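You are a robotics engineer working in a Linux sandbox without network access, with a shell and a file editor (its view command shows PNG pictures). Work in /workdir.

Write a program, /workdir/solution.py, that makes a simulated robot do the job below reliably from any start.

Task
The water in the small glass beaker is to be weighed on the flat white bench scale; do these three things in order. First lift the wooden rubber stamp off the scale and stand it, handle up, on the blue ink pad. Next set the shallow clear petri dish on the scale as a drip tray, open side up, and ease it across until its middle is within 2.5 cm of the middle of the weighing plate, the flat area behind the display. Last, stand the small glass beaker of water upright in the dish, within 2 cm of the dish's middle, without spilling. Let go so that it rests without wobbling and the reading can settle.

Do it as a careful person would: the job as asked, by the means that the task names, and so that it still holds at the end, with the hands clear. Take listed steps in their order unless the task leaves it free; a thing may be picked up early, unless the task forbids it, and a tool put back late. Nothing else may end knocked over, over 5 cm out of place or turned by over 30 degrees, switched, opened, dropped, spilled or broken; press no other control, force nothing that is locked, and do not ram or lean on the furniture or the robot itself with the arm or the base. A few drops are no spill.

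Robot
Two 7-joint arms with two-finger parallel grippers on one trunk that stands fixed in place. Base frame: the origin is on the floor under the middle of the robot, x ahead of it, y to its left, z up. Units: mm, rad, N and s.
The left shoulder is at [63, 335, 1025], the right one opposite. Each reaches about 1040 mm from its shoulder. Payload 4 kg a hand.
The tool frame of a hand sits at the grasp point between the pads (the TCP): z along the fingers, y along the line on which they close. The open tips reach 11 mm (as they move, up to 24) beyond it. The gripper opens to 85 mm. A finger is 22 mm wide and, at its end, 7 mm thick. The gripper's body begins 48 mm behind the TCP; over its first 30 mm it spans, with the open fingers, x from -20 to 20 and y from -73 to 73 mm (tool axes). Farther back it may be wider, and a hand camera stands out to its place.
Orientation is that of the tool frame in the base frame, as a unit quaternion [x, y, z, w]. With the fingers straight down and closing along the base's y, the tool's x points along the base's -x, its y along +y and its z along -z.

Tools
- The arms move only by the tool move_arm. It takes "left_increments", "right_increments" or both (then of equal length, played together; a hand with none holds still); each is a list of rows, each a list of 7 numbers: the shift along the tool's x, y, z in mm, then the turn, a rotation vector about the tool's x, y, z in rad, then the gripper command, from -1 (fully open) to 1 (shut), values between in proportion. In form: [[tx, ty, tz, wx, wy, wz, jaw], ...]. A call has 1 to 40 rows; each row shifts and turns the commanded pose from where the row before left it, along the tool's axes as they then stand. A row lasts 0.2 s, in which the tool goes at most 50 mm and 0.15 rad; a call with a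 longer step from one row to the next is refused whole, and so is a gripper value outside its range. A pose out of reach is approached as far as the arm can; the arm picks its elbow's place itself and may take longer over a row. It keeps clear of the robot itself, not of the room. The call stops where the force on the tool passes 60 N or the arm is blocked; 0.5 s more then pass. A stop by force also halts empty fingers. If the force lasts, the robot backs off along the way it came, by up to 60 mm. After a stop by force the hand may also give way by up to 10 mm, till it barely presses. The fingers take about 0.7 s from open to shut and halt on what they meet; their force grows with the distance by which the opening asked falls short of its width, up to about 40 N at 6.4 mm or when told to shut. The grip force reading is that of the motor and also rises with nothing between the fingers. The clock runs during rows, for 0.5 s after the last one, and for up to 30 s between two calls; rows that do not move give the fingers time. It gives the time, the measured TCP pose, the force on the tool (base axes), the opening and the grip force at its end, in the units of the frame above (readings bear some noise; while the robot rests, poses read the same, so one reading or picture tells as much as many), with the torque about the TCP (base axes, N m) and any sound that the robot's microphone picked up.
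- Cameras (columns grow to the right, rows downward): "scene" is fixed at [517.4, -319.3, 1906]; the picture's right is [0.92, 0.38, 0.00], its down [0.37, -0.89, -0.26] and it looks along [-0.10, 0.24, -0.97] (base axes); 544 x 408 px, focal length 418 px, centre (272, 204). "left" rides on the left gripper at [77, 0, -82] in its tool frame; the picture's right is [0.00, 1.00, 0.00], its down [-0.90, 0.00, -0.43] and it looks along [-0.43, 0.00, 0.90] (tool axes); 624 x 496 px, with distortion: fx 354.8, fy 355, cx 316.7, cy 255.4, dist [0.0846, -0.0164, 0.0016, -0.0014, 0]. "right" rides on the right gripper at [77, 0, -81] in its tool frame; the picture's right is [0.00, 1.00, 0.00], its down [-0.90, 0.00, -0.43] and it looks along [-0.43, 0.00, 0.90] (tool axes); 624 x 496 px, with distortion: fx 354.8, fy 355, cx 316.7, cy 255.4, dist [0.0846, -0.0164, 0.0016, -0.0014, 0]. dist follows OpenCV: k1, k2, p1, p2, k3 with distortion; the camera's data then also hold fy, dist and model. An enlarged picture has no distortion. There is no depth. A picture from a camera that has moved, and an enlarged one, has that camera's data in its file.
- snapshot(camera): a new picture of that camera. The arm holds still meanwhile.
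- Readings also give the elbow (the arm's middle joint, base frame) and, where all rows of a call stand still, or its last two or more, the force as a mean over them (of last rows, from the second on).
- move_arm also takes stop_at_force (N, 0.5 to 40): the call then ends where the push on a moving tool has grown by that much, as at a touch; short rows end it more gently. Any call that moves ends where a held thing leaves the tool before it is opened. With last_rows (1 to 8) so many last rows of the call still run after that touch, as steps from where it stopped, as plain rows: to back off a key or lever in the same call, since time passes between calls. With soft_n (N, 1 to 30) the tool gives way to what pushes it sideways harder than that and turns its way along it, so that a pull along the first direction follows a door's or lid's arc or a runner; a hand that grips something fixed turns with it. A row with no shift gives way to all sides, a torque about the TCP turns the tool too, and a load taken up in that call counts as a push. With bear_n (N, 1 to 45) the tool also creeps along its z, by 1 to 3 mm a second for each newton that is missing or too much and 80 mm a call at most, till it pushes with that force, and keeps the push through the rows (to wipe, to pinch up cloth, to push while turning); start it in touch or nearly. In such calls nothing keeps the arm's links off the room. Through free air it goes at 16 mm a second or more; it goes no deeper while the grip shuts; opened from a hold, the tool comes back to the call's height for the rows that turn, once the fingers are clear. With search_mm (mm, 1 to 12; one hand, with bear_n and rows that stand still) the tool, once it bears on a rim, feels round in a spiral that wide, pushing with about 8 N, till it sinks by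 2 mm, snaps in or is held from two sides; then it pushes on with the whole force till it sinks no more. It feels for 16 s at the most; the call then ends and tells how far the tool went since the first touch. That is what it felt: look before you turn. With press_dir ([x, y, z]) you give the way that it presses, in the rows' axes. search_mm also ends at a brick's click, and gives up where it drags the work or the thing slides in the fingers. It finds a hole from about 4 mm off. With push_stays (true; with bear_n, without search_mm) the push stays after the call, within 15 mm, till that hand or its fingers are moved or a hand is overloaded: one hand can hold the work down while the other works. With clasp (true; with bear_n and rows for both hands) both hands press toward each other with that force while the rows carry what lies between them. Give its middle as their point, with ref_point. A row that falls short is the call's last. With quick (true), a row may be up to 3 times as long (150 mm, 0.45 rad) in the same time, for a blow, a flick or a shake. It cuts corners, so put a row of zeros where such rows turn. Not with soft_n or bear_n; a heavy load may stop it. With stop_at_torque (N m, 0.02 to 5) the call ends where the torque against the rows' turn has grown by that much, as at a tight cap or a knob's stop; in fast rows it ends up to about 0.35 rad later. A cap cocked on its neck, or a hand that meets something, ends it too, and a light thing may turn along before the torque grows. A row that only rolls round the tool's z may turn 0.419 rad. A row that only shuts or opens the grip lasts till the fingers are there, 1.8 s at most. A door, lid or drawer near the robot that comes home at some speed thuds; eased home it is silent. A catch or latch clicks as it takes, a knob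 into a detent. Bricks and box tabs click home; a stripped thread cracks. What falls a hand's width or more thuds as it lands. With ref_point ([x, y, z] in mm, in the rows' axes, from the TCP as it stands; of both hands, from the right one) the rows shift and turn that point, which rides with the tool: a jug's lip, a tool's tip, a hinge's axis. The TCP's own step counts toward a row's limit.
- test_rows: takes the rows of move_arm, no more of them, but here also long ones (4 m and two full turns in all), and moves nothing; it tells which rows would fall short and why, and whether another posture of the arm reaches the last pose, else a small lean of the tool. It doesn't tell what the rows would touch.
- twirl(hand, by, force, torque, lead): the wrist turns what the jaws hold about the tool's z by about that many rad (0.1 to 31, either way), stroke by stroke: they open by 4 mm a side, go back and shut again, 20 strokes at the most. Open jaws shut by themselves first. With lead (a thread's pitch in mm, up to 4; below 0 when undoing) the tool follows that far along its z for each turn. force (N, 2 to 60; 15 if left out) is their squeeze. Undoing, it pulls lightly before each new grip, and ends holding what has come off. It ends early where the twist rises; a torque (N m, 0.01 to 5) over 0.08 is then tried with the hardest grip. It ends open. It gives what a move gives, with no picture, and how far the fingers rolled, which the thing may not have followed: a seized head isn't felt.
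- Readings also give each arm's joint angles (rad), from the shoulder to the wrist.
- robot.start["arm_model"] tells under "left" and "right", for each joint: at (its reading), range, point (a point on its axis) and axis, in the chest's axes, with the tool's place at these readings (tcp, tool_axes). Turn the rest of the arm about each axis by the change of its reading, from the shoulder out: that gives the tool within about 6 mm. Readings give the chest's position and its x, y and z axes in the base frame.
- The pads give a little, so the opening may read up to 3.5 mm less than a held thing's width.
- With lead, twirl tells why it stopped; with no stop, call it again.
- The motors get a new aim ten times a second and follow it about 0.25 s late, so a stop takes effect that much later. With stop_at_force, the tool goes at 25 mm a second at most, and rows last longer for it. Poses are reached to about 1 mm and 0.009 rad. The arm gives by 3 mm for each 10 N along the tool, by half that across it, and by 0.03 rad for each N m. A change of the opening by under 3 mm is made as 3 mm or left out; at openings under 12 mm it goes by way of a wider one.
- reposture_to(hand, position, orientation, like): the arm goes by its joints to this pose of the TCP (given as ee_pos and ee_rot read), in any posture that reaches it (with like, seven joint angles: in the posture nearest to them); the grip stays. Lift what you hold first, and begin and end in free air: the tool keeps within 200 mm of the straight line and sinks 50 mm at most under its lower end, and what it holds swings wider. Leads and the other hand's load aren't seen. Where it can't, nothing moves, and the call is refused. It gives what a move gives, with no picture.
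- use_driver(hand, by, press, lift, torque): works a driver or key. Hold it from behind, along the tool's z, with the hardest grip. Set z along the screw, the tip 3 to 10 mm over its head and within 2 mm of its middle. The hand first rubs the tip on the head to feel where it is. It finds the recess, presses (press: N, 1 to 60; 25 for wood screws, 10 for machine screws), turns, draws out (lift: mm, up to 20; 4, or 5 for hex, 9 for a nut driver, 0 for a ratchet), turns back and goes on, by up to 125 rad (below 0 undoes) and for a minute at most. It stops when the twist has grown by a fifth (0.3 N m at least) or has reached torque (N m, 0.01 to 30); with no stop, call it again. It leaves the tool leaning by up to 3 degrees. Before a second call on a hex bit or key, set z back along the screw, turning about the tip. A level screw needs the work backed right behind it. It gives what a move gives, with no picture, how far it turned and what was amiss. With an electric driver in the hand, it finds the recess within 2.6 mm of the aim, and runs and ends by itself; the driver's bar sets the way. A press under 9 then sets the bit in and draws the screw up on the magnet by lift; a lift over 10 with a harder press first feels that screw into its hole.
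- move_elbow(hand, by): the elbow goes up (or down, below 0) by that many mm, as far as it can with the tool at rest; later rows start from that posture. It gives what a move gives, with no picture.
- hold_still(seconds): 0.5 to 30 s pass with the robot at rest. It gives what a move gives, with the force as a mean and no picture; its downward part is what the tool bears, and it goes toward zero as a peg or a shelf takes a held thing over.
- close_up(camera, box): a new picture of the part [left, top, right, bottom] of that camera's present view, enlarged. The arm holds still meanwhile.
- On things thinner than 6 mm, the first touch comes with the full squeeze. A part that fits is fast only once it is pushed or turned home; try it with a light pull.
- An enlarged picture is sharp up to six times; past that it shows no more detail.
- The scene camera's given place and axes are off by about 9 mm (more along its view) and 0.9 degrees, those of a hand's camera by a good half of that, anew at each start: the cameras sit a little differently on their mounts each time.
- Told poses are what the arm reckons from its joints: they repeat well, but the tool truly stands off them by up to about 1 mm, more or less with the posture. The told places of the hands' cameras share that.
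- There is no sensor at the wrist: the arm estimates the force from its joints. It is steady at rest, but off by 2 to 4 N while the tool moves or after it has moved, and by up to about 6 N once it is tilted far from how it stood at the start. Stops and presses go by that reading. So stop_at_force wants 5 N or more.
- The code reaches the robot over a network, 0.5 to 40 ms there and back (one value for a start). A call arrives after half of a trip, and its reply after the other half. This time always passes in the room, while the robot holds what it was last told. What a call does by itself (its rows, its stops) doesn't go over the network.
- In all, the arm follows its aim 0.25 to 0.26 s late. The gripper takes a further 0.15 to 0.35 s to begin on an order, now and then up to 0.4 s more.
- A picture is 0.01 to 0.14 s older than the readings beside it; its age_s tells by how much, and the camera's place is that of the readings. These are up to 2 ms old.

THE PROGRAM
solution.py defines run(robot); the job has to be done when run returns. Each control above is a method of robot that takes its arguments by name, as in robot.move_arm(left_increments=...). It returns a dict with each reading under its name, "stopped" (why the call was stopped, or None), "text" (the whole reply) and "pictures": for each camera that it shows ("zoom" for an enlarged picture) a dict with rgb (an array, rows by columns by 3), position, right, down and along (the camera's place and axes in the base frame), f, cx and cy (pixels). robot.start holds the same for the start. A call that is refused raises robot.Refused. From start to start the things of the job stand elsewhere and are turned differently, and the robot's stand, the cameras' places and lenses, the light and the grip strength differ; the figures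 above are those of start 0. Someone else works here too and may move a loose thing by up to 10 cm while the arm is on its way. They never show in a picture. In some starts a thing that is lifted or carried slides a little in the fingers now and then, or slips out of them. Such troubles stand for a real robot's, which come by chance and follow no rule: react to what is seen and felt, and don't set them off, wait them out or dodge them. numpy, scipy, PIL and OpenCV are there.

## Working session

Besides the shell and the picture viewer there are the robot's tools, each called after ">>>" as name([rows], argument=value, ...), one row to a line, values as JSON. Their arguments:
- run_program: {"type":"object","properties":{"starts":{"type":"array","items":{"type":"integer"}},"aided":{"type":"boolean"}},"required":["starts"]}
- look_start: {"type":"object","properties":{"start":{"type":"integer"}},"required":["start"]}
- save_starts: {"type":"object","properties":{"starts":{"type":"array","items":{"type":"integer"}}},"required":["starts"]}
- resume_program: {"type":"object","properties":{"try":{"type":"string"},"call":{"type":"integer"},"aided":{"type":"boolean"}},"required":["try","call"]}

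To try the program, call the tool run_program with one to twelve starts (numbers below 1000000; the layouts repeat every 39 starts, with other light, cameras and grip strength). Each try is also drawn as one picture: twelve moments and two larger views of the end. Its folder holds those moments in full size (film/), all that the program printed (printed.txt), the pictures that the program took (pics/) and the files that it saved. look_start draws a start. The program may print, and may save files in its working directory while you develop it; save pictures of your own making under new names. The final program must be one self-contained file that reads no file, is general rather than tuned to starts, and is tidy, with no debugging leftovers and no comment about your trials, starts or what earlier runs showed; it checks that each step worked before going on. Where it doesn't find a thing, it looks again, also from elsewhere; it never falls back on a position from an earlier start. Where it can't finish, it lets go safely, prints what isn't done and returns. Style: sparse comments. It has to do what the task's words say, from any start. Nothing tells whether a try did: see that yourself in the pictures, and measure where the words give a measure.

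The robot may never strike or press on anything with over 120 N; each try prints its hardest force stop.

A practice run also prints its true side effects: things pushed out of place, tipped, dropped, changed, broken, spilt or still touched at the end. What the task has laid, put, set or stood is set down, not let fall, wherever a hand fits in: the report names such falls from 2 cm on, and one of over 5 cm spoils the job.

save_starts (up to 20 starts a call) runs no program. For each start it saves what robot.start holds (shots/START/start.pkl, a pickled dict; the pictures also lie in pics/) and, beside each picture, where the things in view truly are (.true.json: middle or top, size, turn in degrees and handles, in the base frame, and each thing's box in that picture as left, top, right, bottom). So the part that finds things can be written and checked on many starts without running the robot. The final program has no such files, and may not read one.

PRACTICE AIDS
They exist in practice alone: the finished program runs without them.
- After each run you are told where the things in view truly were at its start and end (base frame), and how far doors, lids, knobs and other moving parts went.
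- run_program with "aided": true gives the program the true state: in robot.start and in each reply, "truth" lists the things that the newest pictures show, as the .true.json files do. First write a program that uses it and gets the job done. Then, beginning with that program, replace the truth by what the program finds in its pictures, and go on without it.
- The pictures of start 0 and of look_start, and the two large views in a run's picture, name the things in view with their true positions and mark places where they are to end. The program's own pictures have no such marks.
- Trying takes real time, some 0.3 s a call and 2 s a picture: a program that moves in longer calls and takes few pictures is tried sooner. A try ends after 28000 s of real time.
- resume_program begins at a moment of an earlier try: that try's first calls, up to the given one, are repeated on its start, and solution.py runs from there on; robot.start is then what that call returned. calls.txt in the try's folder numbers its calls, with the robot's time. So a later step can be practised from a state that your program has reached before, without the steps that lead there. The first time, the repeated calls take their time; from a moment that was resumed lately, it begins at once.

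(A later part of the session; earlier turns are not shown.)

```bash
cd /workdir && cat arm.py; cat build.py; cat dev.py; cat inj_tip.py; cat res.py; cat show.py
```

```text
class Trouble(Exception):
    """Something went wrong that another attempt may put right."""


def lean(heading, tilt):
    """Fingers down and tipped forward by `tilt` degrees, with the camera on the far side."""
    return Rot.from_euler("ZYX", [heading, -np.radians(tilt), np.pi])


def turning(turn, shares):
    return Rot.from_rotvec(np.outer(shares, turn))


def both_ways(turn):
    """A rotation vector and the one that reaches the same end the other way round."""
    return turn, turn * (1 - 2 * np.pi / norm(turn))


def hand_outline(gap):
    """Points on the outside of the gripper and its camera, in the tool frame."""
    tip, inner = tip_reach(gap), gap / 2
    sections = [(11, inner + 8, tip), (11, inner + 17, tip - 15), (16, inner + 32, tip - 45), (21, 55 + gap / 4.5, -48)]
    points = [(a * x, b * y, z) for x, y, z in sections for a in (-1, 1) for b in (-1, -0.5, 0.5, 1)]
    return np.array(points + [(x, y, z) for x, z in ((55, -70), (100, -75), (-75, -110)) for y in (-25, 25)])


class Arm:
    """One arm: `pos` and `rot` are its measured pose, `aim` and `facing` the commanded one."""

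    def __init__(self, robot, side):
        self.robot, self.side = robot, side
        self.sign = 1 if side == "left" else -1
        self.jaw, self.held, self.mount = -1.0, 0.0, None
        self.read(robot.start)
        self.aim, self.facing = self.pos, self.rot

    def read(self, reply):
        self.pos = np.array(reply[self.side + "_ee_pos"], float)
        self.rot = Rot.from_quat(reply[self.side + "_ee_rot"])
        self.gap = reply[self.side + "_finger_gap"]
        self.roll = reply[self.side + "_joint angles"][6] * self.sign

    def from_shoulder(self, xy):
        return xy - np.multiply(SHOULDER, (1, self.sign))

    def heading(self, xy):
        """The direction away from the shoulder, in which the arm reaches farthest."""
        return np.arctan2(*self.from_shoulder(xy)[::-1])

    def turn_to(self, rot):
        """The rotation vector to this orientation; a long turn goes the way that unwinds the wrist."""
        turn = (rot * self.facing.inv()).as_rotvec()
        if norm(turn) < 2:
            return turn
        return min(both_ways(turn), key=lambda way: abs(self.roll + way @ self.facing.apply([0, 0, 1])))

    def rows(self, points, frames):
        """The rows that lead from the first of these poses through the others."""
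        back = frames[:-1].inv()
        shifts, turns = back.apply(np.diff(points, axis=0)), (back * frames[1:]).as_rotvec()
        return {self.side + "_increments": np.c_[shifts, turns, np.full(len(back), self.jaw)].tolist()}

    def reaches(self, points, frames):
        lead = turning(self.turn_to(frames[0]), (0, 0.5)) * self.facing
        rows = self.rows(np.vstack([self.aim, (self.aim + points[0]) / 2, points]), Rot.concatenate([lead, frames]))
        return "every row is in reach" in self.robot.test_rows(**rows)["text"]

    def send(self, points, frames, **guard):
        """Play the poses in one call; tell whether a touch ended it."""
        reply = self.robot.move_arm(**self.rows(points, frames), **guard)
        self.read(reply)
        stopped = reply["stopped"] or ""
        off = norm(points[-1] - self.pos) + 150 * (frames[-1].inv() * self.rot).magnitude()
        self.aim, self.facing = (self.pos, self.rot) if stopped or off > 7 else (points[-1], frames[-1])
        if self.held and ("left the tool" in stopped or self.gap < self.held / 2):
            self.held = 0.0
            raise Trouble("the thing slipped out of the fingers")
        touched = bool(guard) and "changed by as much" in stopped
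        if not touched and (stopped or off > 12):
            raise Trouble(f"the {self.side} hand did not get there: {stopped or 'out of reach'}")
        return touched

    def follow(self, path, turn, pace, feel=False):
        """Follow a path at up to `pace` mm a row; with `feel`, stop at a touch and tell of it."""
        path = np.vstack([self.aim, path])
        length = norm(np.diff(path, axis=0), axis=1).max() * (len(path) - 1)
        count = int(max(length / pace, norm(turn) / 0.14) * (1 if feel else 1.5)) + 1
        shares = np.linspace(0, 1, count + 1)
        if not feel:
            shares = shares ** 2 * (3 - 2 * shares)
        points = np.column_stack([np.interp(shares, np.linspace(0, 1, len(path)), axis) for axis in path.T])
        frames = turning(turn, shares) * self.facing
        guard = {"stop_at_force": 6} if feel else {}
        return any(self.send(points[i:i + 41], frames[i:i + 41], **guard) for i in range(0, count, 40))

    def go(self, pos, rot=None, pace=40, feel=False):
        return self.follow(pos, np.zeros(3) if rot is None else self.turn_to(rot), pace, feel)

    def lower(self, expected, lowest):
        """Go down till something bears; a touch above the expected height has to be felt twice."""
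        last = np.inf
        for _ in range(5):
            if not self.go(at(self.aim, lowest), pace=1.5, feel=True):
                break
            if self.pos[2] < expected + 3 or last - self.pos[2] < 1.5:
                return
            last = self.pos[2]
            self.go(self.aim + (0, 0, 2))
        raise Trouble("nothing was felt below the hand")

    def grip(self, gap):
        self.jaw, self.held = 1 - 2 * min(gap, OPEN) / OPEN, 0.0
        self.send(np.array([self.aim] * 3), Rot.concatenate([self.facing] * 3))

    def take(self, width):
        self.grip(0)
        if not max(width - 6, 2) < self.gap < width + 5:
            raise Trouble(f"the fingers shut to {self.gap:.0f} mm")
        self.held = self.gap

    def back_out(self):
        """Draw the fingers back the way they point, up to a height that clears the loose things."""
        if self.aim[2] < TRAVEL - 1:
            axis = self.facing.apply([0, 0, 1])
            self.go(self.aim + axis * (TRAVEL - self.aim[2]) / axis[2], pace=20)

    def park(self):
        self.back_out()
        self.go((400, 340 * self.sign, LOOKOUT), lean(0, 20))

    def picture(self):
        return self.robot.snapshot(camera=self.side)["pictures"][self.side]

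    def look(self):
        return View(self.picture(), self.mount, (self.pos, self.rot, self.gap))

    def prepare(self):
        """Roll the camera to the far side and gauge its mounting by the fingers against the bench."""
        self.go((400, 340 * self.sign, LOOKOUT))
        self.park()
        brightest = 0
        for y in (310, 170):
            self.go((REACH, y * self.sign, LOOKOUT), lean(0, 45))
            pic = self.picture()
            brightest = np.maximum(brightest, pic["rgb"])
        self.mount = fit_mount({**pic, "rgb": brightest}, self.pos, self.rot, self.gap)
        self.park()
import sys
s='\n\n\n'.join(open(f).read().strip('\n') for f in ['vis_cam.py','vis_find.py','arm.py','job.py'])+'\n'
s=s.replace('\n\n\n\n','\n\n\n')
open('clean.py','w').write(s)
for extra in sys.argv[1:]: s+=open(extra).read()
open('solution.py','w').write(s)
compile(s,'solution.py','exec')
print(len(s.split('\n')),'lines')


# ---- development wrapper ----
import pickle, time, traceback
_LOG, _TXT, _T = [], [], {}
_NAMES = {'rubber stamp': 'stamp', 'ink pad': 'ink pad', 'petri dish': 'dish', 'small beaker': 'beaker', 'bench scale': 'scale'}
_NOW = {'t': 0, 'n': 0}
np.set_printoptions(precision=1, suppress=True, linewidth=200)
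def _log(*a): _TXT.append(f"{_NOW['t']:.1f} #{_NOW['n']} " + ' '.join(map(str, a)))
def _say(*a): _log('!!', *a); print(f"{_NOW['t']:.0f}s", *a)
def _where():
    return '/'.join(f.name for f in traceback.extract_stack()[:-2] if f.name not in ('run', '_run0', 'send', '<genexpr>', '<module>', 'repeat', 'call', 'wrapped', 'picture', 'look') and 'solution' in f.filename)
class _Robot:
    def __init__(s, robot): s.robot = robot; s.start = robot.start; s.Refused = robot.Refused; s.note(robot.start)
    def note(s, r):
        for t in r.get('truth', []):
            n = _NAMES.get(t['name'])
            if not n: continue
            o = _T.get(n)
            if o is None or norm(np.subtract(o['centre'], t['centre'])) > 1.5 or o['tilt'] != t['tilt']:
                _log('      >', n, t['centre'], t['yaw'], t['tilt'])
            _T[n] = t
    def __getattr__(s, name):
        def call(**kw):
            r = getattr(s.robot, name)(**kw)
            _NOW['n'] += 1
            _NOW['t'] = r.get('time', _NOW['t'])
            if name == 'move_arm':
                side = 'left' if 'left_increments' in kw else 'right'
                _log(side[0], _where(), r[side + '_ee_pos'], 'F', r[side + '_wrist_force'], 'gap', r[side + '_finger_gap'], (r['stopped'] or '')[:75], 'OUT OF REACH' if 'out of reach' in r['text'] else '')
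            if name == 'test_rows' and 'every row' not in r['text']: _log('  unreachable')
            if name == 'snapshot':
                s.note(r)
                cam = kw['camera']; p = dict(r['pictures'][cam]); p['rgb'] = cv2.imencode('.png', p['rgb'])[1]
                arm = _JOB[0].arms[1 if cam == 'left' else -1]
                _LOG.append(dict(tag=_where(), cam=cam, pic=p, pos=arm.pos, quat=arm.rot.as_quat(), gap=arm.gap, mount=arm.mount, truth=dict(_T), t=_NOW['t'], n=_NOW['n']))
                _log('  pic', len(_LOG) - 1, _where())
            return r
        return call
_JOB = []
_init0 = Job.__init__
def _init(s, robot): _init0(s, robot); _JOB.append(s)
Job.__init__ = _init
_match0 = Job.match
def _match(s, view, shape, centre, within):
    f = _match0(s, view, shape, centre, within)
    t = _T.get(shape.name.replace('fallen ', ''))
    _log('    match', ('fallen' if f.shape is FALLEN else shape.name), f.xy, f'yaw {np.degrees(f.yaw):.0f} foot {f.foot:.0f} score {f.score:.2f}', '' if t is None else f"err {f.xy - t['centre'][:2]}", 'ok' if f.certainty()>0 else 'NO')
    return f
Job.match = _match
_plan0 = Job.choose
def _plan(s, thing, *a):
    r = _plan0(s, thing, *a); _log('    plan', thing.shape.name, r.pos, np.degrees(r.rot.as_euler('ZYX')[:2]), 'goal', r.goal, 'turn', np.degrees(r.turn), r.bend); return r
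Job.choose = _plan
def _tinit(s, *a): Exception.__init__(s, *a); _say('trouble:', *a, '@', _where().replace('/go', '')[-40:])
Trouble.__init__ = _tinit
_run0 = run
def run(robot):
    t0 = time.process_time()
    try: _run0(_Robot(robot))
    finally:
        _log('cpu', time.process_time() - t0, 'mounts', *[a.mount for a in _JOB[0].arms.values()])
        pickle.dump(_LOG, open('log.pkl', 'wb')); open('log.txt', 'w').write('\n'.join(_TXT))
        _JOB[0].clutter is None or np.save('clutter.npy', _JOB[0].clutter.data)


# ---- practice only: lay the stamp down on purpose, in a direction and at a place that depend on the start ----
_move_stamp0 = Job.move_stamp
def _move_stamp(s):
    if getattr(s, '_tipped', False): return _move_stamp0(s)
    s._tipped = True
    rng = np.random.default_rng(int(abs(s.things[PAD].xy[1]) * 1000) % 9973)
    stamp, move = s.close_in(STAMP, s.plan_stamp); s.grasp(stamp, move)
    a = rng.uniform(-np.pi, np.pi); frac = rng.uniform(0.25, 1.0)
    goal = stamp.xy + frac * (move.goal - stamp.xy); goal[0] = max(goal[0], s.front + (70 if np.cos(a) < -0.3 else 20))
    axis = wrap(a + np.pi / 2 - stamp.yaw, np.pi)
    h = move.rot.as_euler('ZYX')[0]; k = np.clip(wrap(h + axis), -0.8, 1.2) - h
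    a += k - axis
    move = move._replace(goal=goal, turn=spin(k), bend=0)
    s.carry(stamp, move); s.set_down(s.support(STAMP, goal))
    arm = s.arm; p = arm.aim
    arm.go(p + (0, 0, 6)); arm.follow(p + at(35 * unit(a), 0), at(unit(a + np.pi / 2), 0) * 0.0, 10) if False else None
    s.let_go(); arm.grip(0)
    z = s.support(STAMP, goal) + 62 + 21
    q = goal - 45 * unit(a) - 8 * unit(arm.heading(goal))
    arm.go(at(q, TRAVEL + 10), lean(arm.heading(goal), 20)); arm.go(at(q, z), pace=15); arm.go(at(q + 75 * unit(a), z - 4), pace=10)
    arm.go(at(arm.aim, TRAVEL + 5)); _say('tipped toward', round(np.degrees(wrap(a))), 'at', goal)
Job.move_stamp = _move_stamp
Job.stamp_is_set0 = Job.stamp_is_set
def _done(s): raise Trouble('practice ends here')
Job.move_dish = lambda s: None
Job.dish_is_set = _done
"""summary of dev runs: python res.py 009"""
import sys,glob,pickle,re,numpy as np
for d in sorted(sum([glob.glob(f'runs/{a}_*') for a in sys.argv[1:]],[]),key=lambda x:(x[5:8],int(x.split('start')[1]))):
    try: L=pickle.load(open(d+'/log.pkl','rb'))
    except Exception as e: print(d,'no log');continue
    T=L[-1]['truth'];txt=open(d+'/log.txt').read().split('\n')
    c=lambda n:np.array(T[n]['centre'][:2])
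    o=d[5:]+f" t={txt[-1].split()[0]}"
    if T:
        o+=f" stamp {np.linalg.norm(c('stamp')-c('ink pad')):.0f}/{T['stamp']['tilt']} dish {np.linalg.norm(c('dish')-c('scale')-(18,0)):.0f} beaker {np.linalg.norm(c('beaker')-c('dish')):.0f}/{T['beaker']['tilt']}"
    no=[f"{l.split()[3]}@{l.split()[0]}:{re.search('score (.*?) ',l).group(1)}" for l in txt if ' match ' in l and l.endswith('NO') and float(l.split()[0])>48]
    big=[]
    for l in txt:
        m=re.search(r'match (.*?) \[.*score (.*?) err \[(.*?)\] ok',l)
        if m and np.linalg.norm(list(map(float,m.group(3).split())))>10 : big.append(f"{m.group(1)}@{l.split()[0]}:{m.group(2)}:{np.linalg.norm(list(map(float,m.group(3).split()))):.0f}")
    print(o,'plans',sum(' plan ' in l for l in txt),'NO',no,'BIG',big,'unreach',sum('unreach' in l for l in txt),'oor',sum('OUT OF' in l for l in txt))
import sys,pickle,cv2
from mont import mont
ims=[];lab=[]
w=520
for a in sys.argv[1:]:
    if a.startswith('w='): w=int(a[2:]);continue
    r,ks=a.split(':');L=pickle.load(open(f'runs/{r}/log.pkl','rb'))
    for k in ks.split(','):
        e=L[int(k)];ims.append(cv2.imdecode(e['pic']['rgb'],1)[...,::-1]);lab.append(f"{r} {k}")
mont(ims,min(len(ims),1600//w),'v/a.png',w=w,labels=lab)
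```

```bash
cd /workdir && ls runs/011_start15; cut -c1-190 runs/011_start15/log.txt | awk '$1>60' | head -150
```

```text
calls.txt
clutter.npy
film
film.png
log.pkl
log.txt
pics
printed.txt
solution.py
61.3 #27 r _move_stamp/close_in/go/follow [545.5, -45.6, 1030.8] F [-1.1, 0.1, 0.5] gap 85.3  
63.8 #28 r _move_stamp/grasp/go/follow [563.8, -34.5, 990.9] F [-0.5, -1.3, 0.3] gap 85.3  
65.7 #29 r _move_stamp/grasp/take/grip [563.8, -34.7, 991.2] F [-0.5, -1.5, 0.7] gap 28.7  
67.1 #30 r _move_stamp/carry/go/follow [564.5, -34.9, 1006.8] F [-2.6, 0.2, -0.3] gap 28.7  
69.8 #31 r _move_stamp/carry/follow [579.3, -157.8, 1006.8] F [-0.1, 2.5, -0.1] gap 28.4  
71.7 #32 r _move_stamp/set_down/lower/go/follow [578.7, -157.5, 1000.9] F [0.4, -1.1, 1.7] gap 28.4 stopped in row 7 (right hand): the force on the tool changed by as much as  
72.4 #33 r _move_stamp/set_down/lower/go/follow [578.8, -157.5, 1002.9] F [-1.9, 0.4, -0.3] gap 28.4  
74.2 #34 r _move_stamp/set_down/lower/go/follow [579.6, -158.1, 1000.0] F [-2.4, -1.6, 1.2] gap 28.4 stopped in row 6 (right hand): the force on the tool changed by as much as  
75.0 #35 r _move_stamp/go/follow [578.6, -158.1, 1006.7] F [-0.6, 0.7, -2.4] gap 28.4  
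76.5 #36 r _move_stamp/let_go/grip [578.7, -158.1, 1006.7] F [-0.4, 0.6, -1.6] gap 59.2  
77.6 #37 r _move_stamp/let_go/back_out/go/follow [562.5, -149.1, 1041.0] F [-2.6, -1.0, 0.2] gap 59.2  
79.3 #38 r _move_stamp/grip [561.8, -149.7, 1040.5] F [-0.5, -0.7, 1.5] gap 0.0  
81.6 #39 r _move_stamp/go/follow [562.3, -204.0, 1051.0] F [-1.5, 0.5, 0.1] gap 0.0  
83.3 #40 r _move_stamp/go/follow [562.1, -203.7, 993.2] F [-1.5, 0.9, 1.3] gap 0.0  
86.3 #41 r _move_stamp/go/follow [575.5, -130.2, 989.4] F [-2.1, -2.1, 0.5] gap 0.0  
87.4 #42 r _move_stamp/go/follow [575.0, -130.9, 1045.3] F [-2.7, -1.5, -0.3] gap 0.0  
87.4 #42 !! tipped toward 80 at [ 578.6 -157.8]
89.3 #43 r stamp_is_set/locate/look_down/grip [575.3, -130.5, 1045.0] F [-1.8, 1.4, 0.5] gap 85.3  
90.6 #44 r stamp_is_set/locate/look_down/go/follow [518.1, -156.9, 1099.8] F [-0.5, 0.3, 1.2] gap 85.3  
90.6 #45       > stamp [585.0, -124.0, 939.0] -180.0 80
90.6 #45   pic 9 stamp_is_set/locate/look_down
90.6 #45     match fallen [ 583.1 -124.7] yaw 266 foot 928 score 0.87 err [-1.9 -0.7] ok
90.6 #46     plan stamp [ 581.3 -153.6  959. ] [-93.6   0. ] goal [ 541.3 -200.3] turn [  0.    0.  109.3] 0
95.3 #47 r _move_stamp/move_stamp/close_in/grip [518.1, -157.0, 1099.8] F [-0.2, 0.5, 1.0] gap 78.0  
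99.8 #48 r _move_stamp/move_stamp/close_in/go/follow [581.1, -153.1, 1050.3] F [-2.3, -0.7, -0.5] gap 78.0  
99.8 #49   pic 10 _move_stamp/move_stamp/close_in
99.8 #49     match fallen [ 586.5 -132. ] yaw 265 foot 928 score 0.71 err [ 1.5 -8. ] ok
99.8 #50     plan stamp [ 584.1 -160.9  959. ] [-94.8   0. ] goal [ 541.3 -200.3] turn [  0.    0.  110.5] 0
102.2 #51 r _move_stamp/move_stamp/close_in/go/follow [583.5, -160.3, 1050.4] F [-1.7, 1.0, 0.0] gap 78.0  
102.2 #52   pic 11 _move_stamp/move_stamp/close_in
102.2 #52     match fallen [ 586.8 -132.6] yaw 265 foot 928 score 0.69 err [ 1.8 -8.6] ok
104.8 #53 r _move_stamp/move_stamp/close_in/go/follow [583.7, -161.3, 1004.0] F [-0.4, -0.7, 1.4] gap 78.0  
104.8 #54   pic 12 _move_stamp/move_stamp/close_in
104.8 #54     match fallen [ 586.6 -130.8] yaw 272 foot 928 score 0.52 err [ 1.6 -6.8] NO
107.3 #55 r _move_stamp/move_stamp/close_in/back_out/go/follow [583.6, -161.3, 1040.8] F [-1.2, 0.2, -0.4] gap 78.0  
108.5 #56 r _move_stamp/move_stamp/close_in/locate/look_down/grip [583.6, -161.4, 1040.2] F [-0.4, 0.2, -1.7] gap 85.3  
113.0 #57 r _move_stamp/move_stamp/close_in/locate/look_down/go/follow [526.3, -132.2, 1099.7] F [-0.9, 0.5, -0.7] gap 85.3  
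113.0 #58   pic 13 _move_stamp/move_stamp/close_in/locate/look_down
113.0 #58     match fallen [ 583.6 -123.1] yaw 267 foot 928 score 0.85 err [-1.4  0.9] ok
113.0 #59     plan stamp [ 582.3 -152.1  959. ] [-92.6   0. ] goal [ 541.3 -200.3] turn [  0.    0.  108.3] 0
117.8 #60 r _move_stamp/move_stamp/close_in/grip [526.5, -132.1, 1099.6] F [-0.8, 0.4, -0.6] gap 78.0  
122.3 #61 r _move_stamp/move_stamp/close_in/go/follow [581.6, -151.4, 1050.1] F [-1.7, 0.4, 0.0] gap 78.0  
122.3 #62   pic 14 _move_stamp/move_stamp/close_in
122.3 #62     match fallen [ 586.8 -131.8] yaw 265 foot 928 score 0.71 err [ 1.8 -7.8] ok
122.3 #63     plan stamp [ 584.3 -160.7  959. ] [-95.   0.] goal [ 541.3 -200.3] turn [  0.    0.  110.7] 0
124.8 #64 r _move_stamp/move_stamp/close_in/go/follow [583.6, -160.0, 1050.3] F [-1.6, 0.6, -0.7] gap 78.0  
124.8 #65   pic 15 _move_stamp/move_stamp/close_in
124.8 #65     match fallen [ 586.9 -132.7] yaw 265 foot 928 score 0.69 err [ 1.9 -8.7] ok
127.6 #66 r _move_stamp/move_stamp/close_in/go/follow [583.7, -161.3, 1003.6] F [-1.4, -0.8, 2.5] gap 78.0  
127.6 #67   pic 16 _move_stamp/move_stamp/close_in
127.6 #67     match fallen [ 586.3 -131.2] yaw 272 foot 928 score 0.51 err [ 1.3 -7.2] NO
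130.1 #68 r _move_stamp/move_stamp/close_in/back_out/go/follow [583.9, -161.1, 1040.6] F [0.1, -0.1, -0.7] gap 78.0  
131.5 #69 r _move_stamp/move_stamp/close_in/locate/look_down/grip [583.9, -161.1, 1040.5] F [0.1, 0.0, -0.6] gap 85.3  
136.0 #70 r _move_stamp/move_stamp/close_in/locate/look_down/go/follow [527.0, -131.9, 1100.0] F [-0.1, -0.5, -0.6] gap 85.3  
136.0 #71   pic 17 _move_stamp/move_stamp/close_in/locate/look_down
136.0 #71     match fallen [ 583.4 -123. ] yaw 267 foot 928 score 0.85 err [-1.6  1. ] ok
136.0 #72     plan stamp [ 582. -152.  959.] [-92.9   0. ] goal [ 541.3 -200.3] turn [  0.    0.  108.6] 0
140.4 #73 r _move_stamp/move_stamp/close_in/grip [526.3, -132.4, 1100.0] F [0.9, 0.2, -0.9] gap 78.0  
145.0 #74 r _move_stamp/move_stamp/close_in/go/follow [581.9, -150.8, 1050.1] F [-1.6, -1.3, 0.9] gap 78.0  
145.0 #75   pic 18 _move_stamp/move_stamp/close_in
145.0 #75     match fallen [ 586.3 -132. ] yaw 265 foot 928 score 0.71 err [ 1.3 -8. ] ok
145.0 #76     plan stamp [ 583.8 -160.9  959. ] [-94.9   0. ] goal [ 541.3 -200.3] turn [  0.    0.  110.6] 0
147.7 #77 r _move_stamp/move_stamp/close_in/go/follow [583.1, -159.8, 1050.1] F [0.2, -1.1, 0.8] gap 78.0  
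147.7 #78   pic 19 _move_stamp/move_stamp/close_in
147.7 #78     match fallen [ 587.1 -132.2] yaw 265 foot 928 score 0.69 err [ 2.1 -8.2] ok
150.4 #79 r _move_stamp/move_stamp/close_in/go/follow [583.6, -160.5, 1003.4] F [0.2, 0.2, 1.4] gap 78.0  
150.4 #80   pic 20 _move_stamp/move_stamp/close_in
150.4 #80     match fallen [ 586.7 -130. ] yaw 273 foot 928 score 0.53 err [ 1.7 -6. ] NO
152.9 #81 r _move_stamp/move_stamp/close_in/back_out/go/follow [583.9, -159.9, 1040.0] F [-1.0, -0.7, -1.2] gap 78.0  
154.2 #82 r _move_stamp/move_stamp/close_in/locate/look_down/grip [584.0, -160.0, 1040.0] F [-0.9, -0.7, -1.2] gap 85.3  
158.7 #83 r _move_stamp/move_stamp/close_in/locate/look_down/go/follow [527.4, -130.8, 1099.7] F [-0.8, -2.1, -0.1] gap 85.3  
158.7 #84   pic 21 _move_stamp/move_stamp/close_in/locate/look_down
158.7 #84     match fallen [ 583.3 -123.5] yaw 267 foot 928 score 0.86 err [-1.7  0.5] ok
158.7 #85     plan stamp [ 582.  -152.5  959. ] [-92.6   0. ] goal [ 541.3 -200.3] turn [  0.    0.  108.4] 0
163.3 #86 r _move_stamp/move_stamp/close_in/grip [527.4, -130.8, 1099.7] F [-0.8, -1.9, 0.0] gap 78.0  
167.8 #87 r _move_stamp/move_stamp/close_in/go/follow [581.2, -151.8, 1049.7] F [-0.5, -0.2, 1.3] gap 78.0  
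167.8 #88   pic 22 _move_stamp/move_stamp/close_in
167.8 #88     match fallen [ 586.7 -131.9] yaw 265 foot 928 score 0.71 err [ 1.7 -7.9] ok
167.8 #89     plan stamp [ 584.2 -160.8  959. ] [-95.1   0. ] goal [ 541.3 -200.3] turn [  0.    0.  110.8] 0
170.3 #90 r _move_stamp/move_stamp/close_in/go/follow [584.1, -159.9, 1049.8] F [0.2, -0.1, 0.8] gap 78.0  
170.3 #91   pic 23 _move_stamp/move_stamp/close_in
170.3 #91     match fallen [ 586.6 -132.5] yaw 265 foot 928 score 0.69 err [ 1.6 -8.5] ok
173.1 #92 r _move_stamp/move_stamp/close_in/go/follow [583.2, -160.7, 1004.0] F [0.0, -0.2, 1.9] gap 78.0  
173.1 #93   pic 24 _move_stamp/move_stamp/close_in
173.1 #93     match fallen [ 586.8 -134.3] yaw 261 foot 928 score 0.58 err [  1.8 -10.3] NO
175.7 #94 r _move_stamp/move_stamp/close_in/back_out/go/follow [583.1, -160.1, 1039.5] F [1.3, -1.8, -1.5] gap 78.0  
176.8 #95 r _move_stamp/move_stamp/close_in/locate/look_down/grip [583.0, -160.1, 1039.6] F [1.3, -1.9, -1.5] gap 85.3  
181.3 #96 r _move_stamp/move_stamp/close_in/locate/look_down/go/follow [526.4, -131.5, 1099.8] F [0.3, 1.3, -0.2] gap 85.3  
181.3 #97   pic 25 _move_stamp/move_stamp/close_in/locate/look_down
181.3 #97     match fallen [ 583.2 -123.3] yaw 268 foot 928 score 0.85 err [-1.8  0.7] ok
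181.3 #97 !! trouble: the stamp does not stay in its place @ _move_stamp/move_stamp/close_in
185.1 #98 r stamp_is_set/locate/look_down/go/follow [522.8, -122.3, 1099.9] F [0.4, -1.1, -0.6] gap 85.3  
185.1 #99   pic 26 stamp_is_set/locate/look_down
185.1 #99     match fallen [ 583.5 -123.1] yaw 266 foot 928 score 0.83 err [-1.5  0.9] ok
185.1 #100     plan stamp [ 581.7 -152.   959. ] [-93.6   0. ] goal [ 541.3 -200.3] turn [  0.    0.  109.3] 0
189.8 #101 r _move_stamp/move_stamp/close_in/grip [523.6, -121.9, 1099.6] F [-0.3, -1.8, -0.5] gap 78.0  
194.3 #102 r _move_stamp/move_stamp/close_in/go/follow [581.5, -151.0, 1049.8] F [-1.3, 0.0, 2.0] gap 78.0  
194.3 #103   pic 27 _move_stamp/move_stamp/close_in
194.3 #103     match fallen [ 586.7 -132.2] yaw 265 foot 928 score 0.71 err [ 1.7 -8.2] ok
194.3 #104     plan stamp [ 584.2 -161.1  959. ] [-94.8   0. ] goal [ 541.3 -200.3] turn [  0.    0.  110.5] 0
196.9 #105 r _move_stamp/move_stamp/close_in/go/follow [584.2, -159.8, 1049.9] F [0.0, -1.1, 0.4] gap 78.0  
196.9 #106   pic 28 _move_stamp/move_stamp/close_in
196.9 #106     match fallen [ 586.8 -132.4] yaw 265 foot 928 score 0.69 err [ 1.8 -8.4] ok
199.7 #107 r _move_stamp/move_stamp/close_in/go/follow [584.2, -160.5, 1003.2] F [-1.2, -1.7, 0.3] gap 78.0  
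199.7 #108   pic 29 _move_stamp/move_stamp/close_in
199.7 #108     match fallen [ 586.5 -130.1] yaw 273 foot 928 score 0.52 err [ 1.5 -6.1] NO
202.2 #109 r _move_stamp/move_stamp/close_in/back_out/go/follow [583.8, -159.9, 1040.0] F [-0.8, 0.8, 0.2] gap 78.0  
203.5 #110 r _move_stamp/move_stamp/close_in/locate/look_down/grip [583.8, -159.9, 1039.6] F [-2.8, 0.3, 0.3] gap 85.3  
208.0 #111 r _move_stamp/move_stamp/close_in/locate/look_down/go/follow [526.9, -130.7, 1099.6] F [-0.9, -1.4, 0.6] gap 85.3  
208.0 #112   pic 30 _move_stamp/move_stamp/close_in/locate/look_down
208.0 #112     match fallen [ 583.4 -123.5] yaw 266 foot 928 score 0.85 err [-1.6  0.5] ok
208.0 #113     plan stamp [ 581.6 -152.4  959. ] [-93.6   0. ] goal [ 541.3 -200.3] turn [  0.    0.  109.3] 0
212.9 #114 r _move_stamp/move_stamp/close_in/grip [527.0, -130.8, 1099.6] F [-0.9, -1.6, 0.9] gap 78.0  
217.4 #115 r _move_stamp/move_stamp/close_in/go/follow [581.2, -151.2, 1049.7] F [0.4, 0.4, 2.0] gap 78.0  
217.4 #116   pic 31 _move_stamp/move_stamp/close_in
217.4 #116     match fallen [ 586.5 -132. ] yaw 265 foot 928 score 0.71 err [ 1.5 -8. ] ok
217.4 #117     plan stamp [ 584.  -160.9  959. ] [-94.9   0. ] goal [ 541.3 -200.3] turn [  0.    0.  110.6] 0
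219.9 #118 r _move_stamp/move_stamp/close_in/go/follow [583.3, -159.3, 1049.5] F [-0.2, 0.8, 0.0] gap 78.0  
219.9 #119   pic 32 _move_stamp/move_stamp/close_in
219.9 #119     match fallen [ 586.8 -132.4] yaw 265 foot 928 score 0.69 err [ 1.8 -8.4] ok
222.5 #120 r _move_stamp/move_stamp/close_in/go/follow [584.3, -160.2, 1003.3] F [0.1, 0.4, 2.3] gap 78.0  
222.5 #121   pic 33 _move_stamp/move_stamp/close_in
222.5 #121     match fallen [ 586.4 -130. ] yaw 273 foot 928 score 0.51 err [ 1.4 -6. ] NO
225.2 #122 r _move_stamp/move_stamp/close_in/back_out/go/follow [583.9, -160.1, 1039.8] F [-0.7, -0.3, -0.4] gap 78.0  
226.5 #123 r _move_stamp/move_stamp/close_in/locate/look_down/grip [583.9, -160.1, 1039.8] F [-0.6, -0.4, -0.6] gap 85.3  
231.0 #124 r _move_stamp/move_stamp/close_in/locate/look_down/go/follow [527.2, -130.9, 1099.2] F [1.4, -0.2, 0.6] gap 85.3  
231.0 #125   pic 34 _move_stamp/move_stamp/close_in/locate/look_down
231.0 #125     match fallen [ 583.4 -123.2] yaw 268 foot 928 score 0.84 err [-1.6  0.8] ok
231.0 #126     plan stamp [ 582.2 -152.2  959. ] [-92.4   0. ] goal [ 541.3 -200.3] turn [  0.    0.  108.2] 0
235.6 #127 r _move_stamp/move_stamp/close_in/grip [527.3, -130.8, 1099.1] F [1.4, -0.3, 0.6] gap 78.0  
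240.1 #128 r _move_stamp/move_stamp/close_in/go/follow [581.9, -151.0, 1049.2] F [-0.7, 0.2, 1.2] gap 78.0  
240.1 #129   pic 35 _move_stamp/move_stamp/close_in
240.1 #129     match fallen [ 586.7 -132. ] yaw 265 foot 928 score 0.71 err [ 1.7 -8. ] ok
240.1 #130     plan stamp [ 584.2 -160.9  959. ] [-95.   0.] goal [ 541.3 -200.3] turn [  0.    0.  110.8] 0
242.4 #131 r _move_stamp/move_stamp/close_in/go/follow [584.7, -159.4, 1048.9] F [-1.9, 0.8, 1.0] gap 78.0  
242.4 #132   pic 36 _move_stamp/move_stamp/close_in
242.4 #132     match fallen [ 586.9 -132.8] yaw 265 foot 928 score 0.68 err [ 1.9 -8.8] ok
245.1 #133 r _move_stamp/move_stamp/close_in/go/follow [584.3, -160.0, 1003.0] F [-0.3, 0.6, 1.2] gap 78.0  
245.1 #134   pic 37 _move_stamp/move_stamp/close_in
245.1 #134     match fallen [ 586.7 -134.3] yaw 262 foot 928 score 0.58 err [  1.7 -10.3] NO
247.5 #135 r _move_stamp/move_stamp/close_in/back_out/go/follow [584.7, -160.2, 1039.1] F [0.1, 0.4, -1.0] gap 78.0  
248.8 #136 r _move_stamp/move_stamp/close_in/locate/look_down/grip [584.7, -160.2, 1039.1] F [0.0, 0.5, -0.9] gap 85.3  
253.3 #137 r _move_stamp/move_stamp/close_in/locate/look_down/go/follow [527.3, -130.6, 1098.9] F [-1.8, 0.6, 0.8] gap 85.3  
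253.3 #138   pic 38 _move_stamp/move_stamp/close_in/locate/look_down
253.3 #138     match fallen [ 583.7 -123.7] yaw 266 foot 928 score 0.84 err [-1.3  0.3] ok
253.3 #139     plan stamp [ 581.8 -152.6  959. ] [-93.8   0. ] goal [ 541.3 -200.3] turn [  0.    0.  109.6] 0
257.4 #140 r _move_stamp/move_stamp/close_in/grip [527.4, -130.5, 1099.0] F [-1.8, 0.5, 0.9] gap 78.0  
262.0 #141 r _move_stamp/move_stamp/close_in/go/follow [582.2, -150.9, 1049.1] F [-1.5, -0.2, 0.5] gap 78.0  
262.0 #142   pic 39 _move_stamp/move_stamp/close_in
262.0 #142     match fallen [ 586.5 -132. ] yaw 265 foot 928 score 0.72 err [ 1.5 -8. ] ok
```

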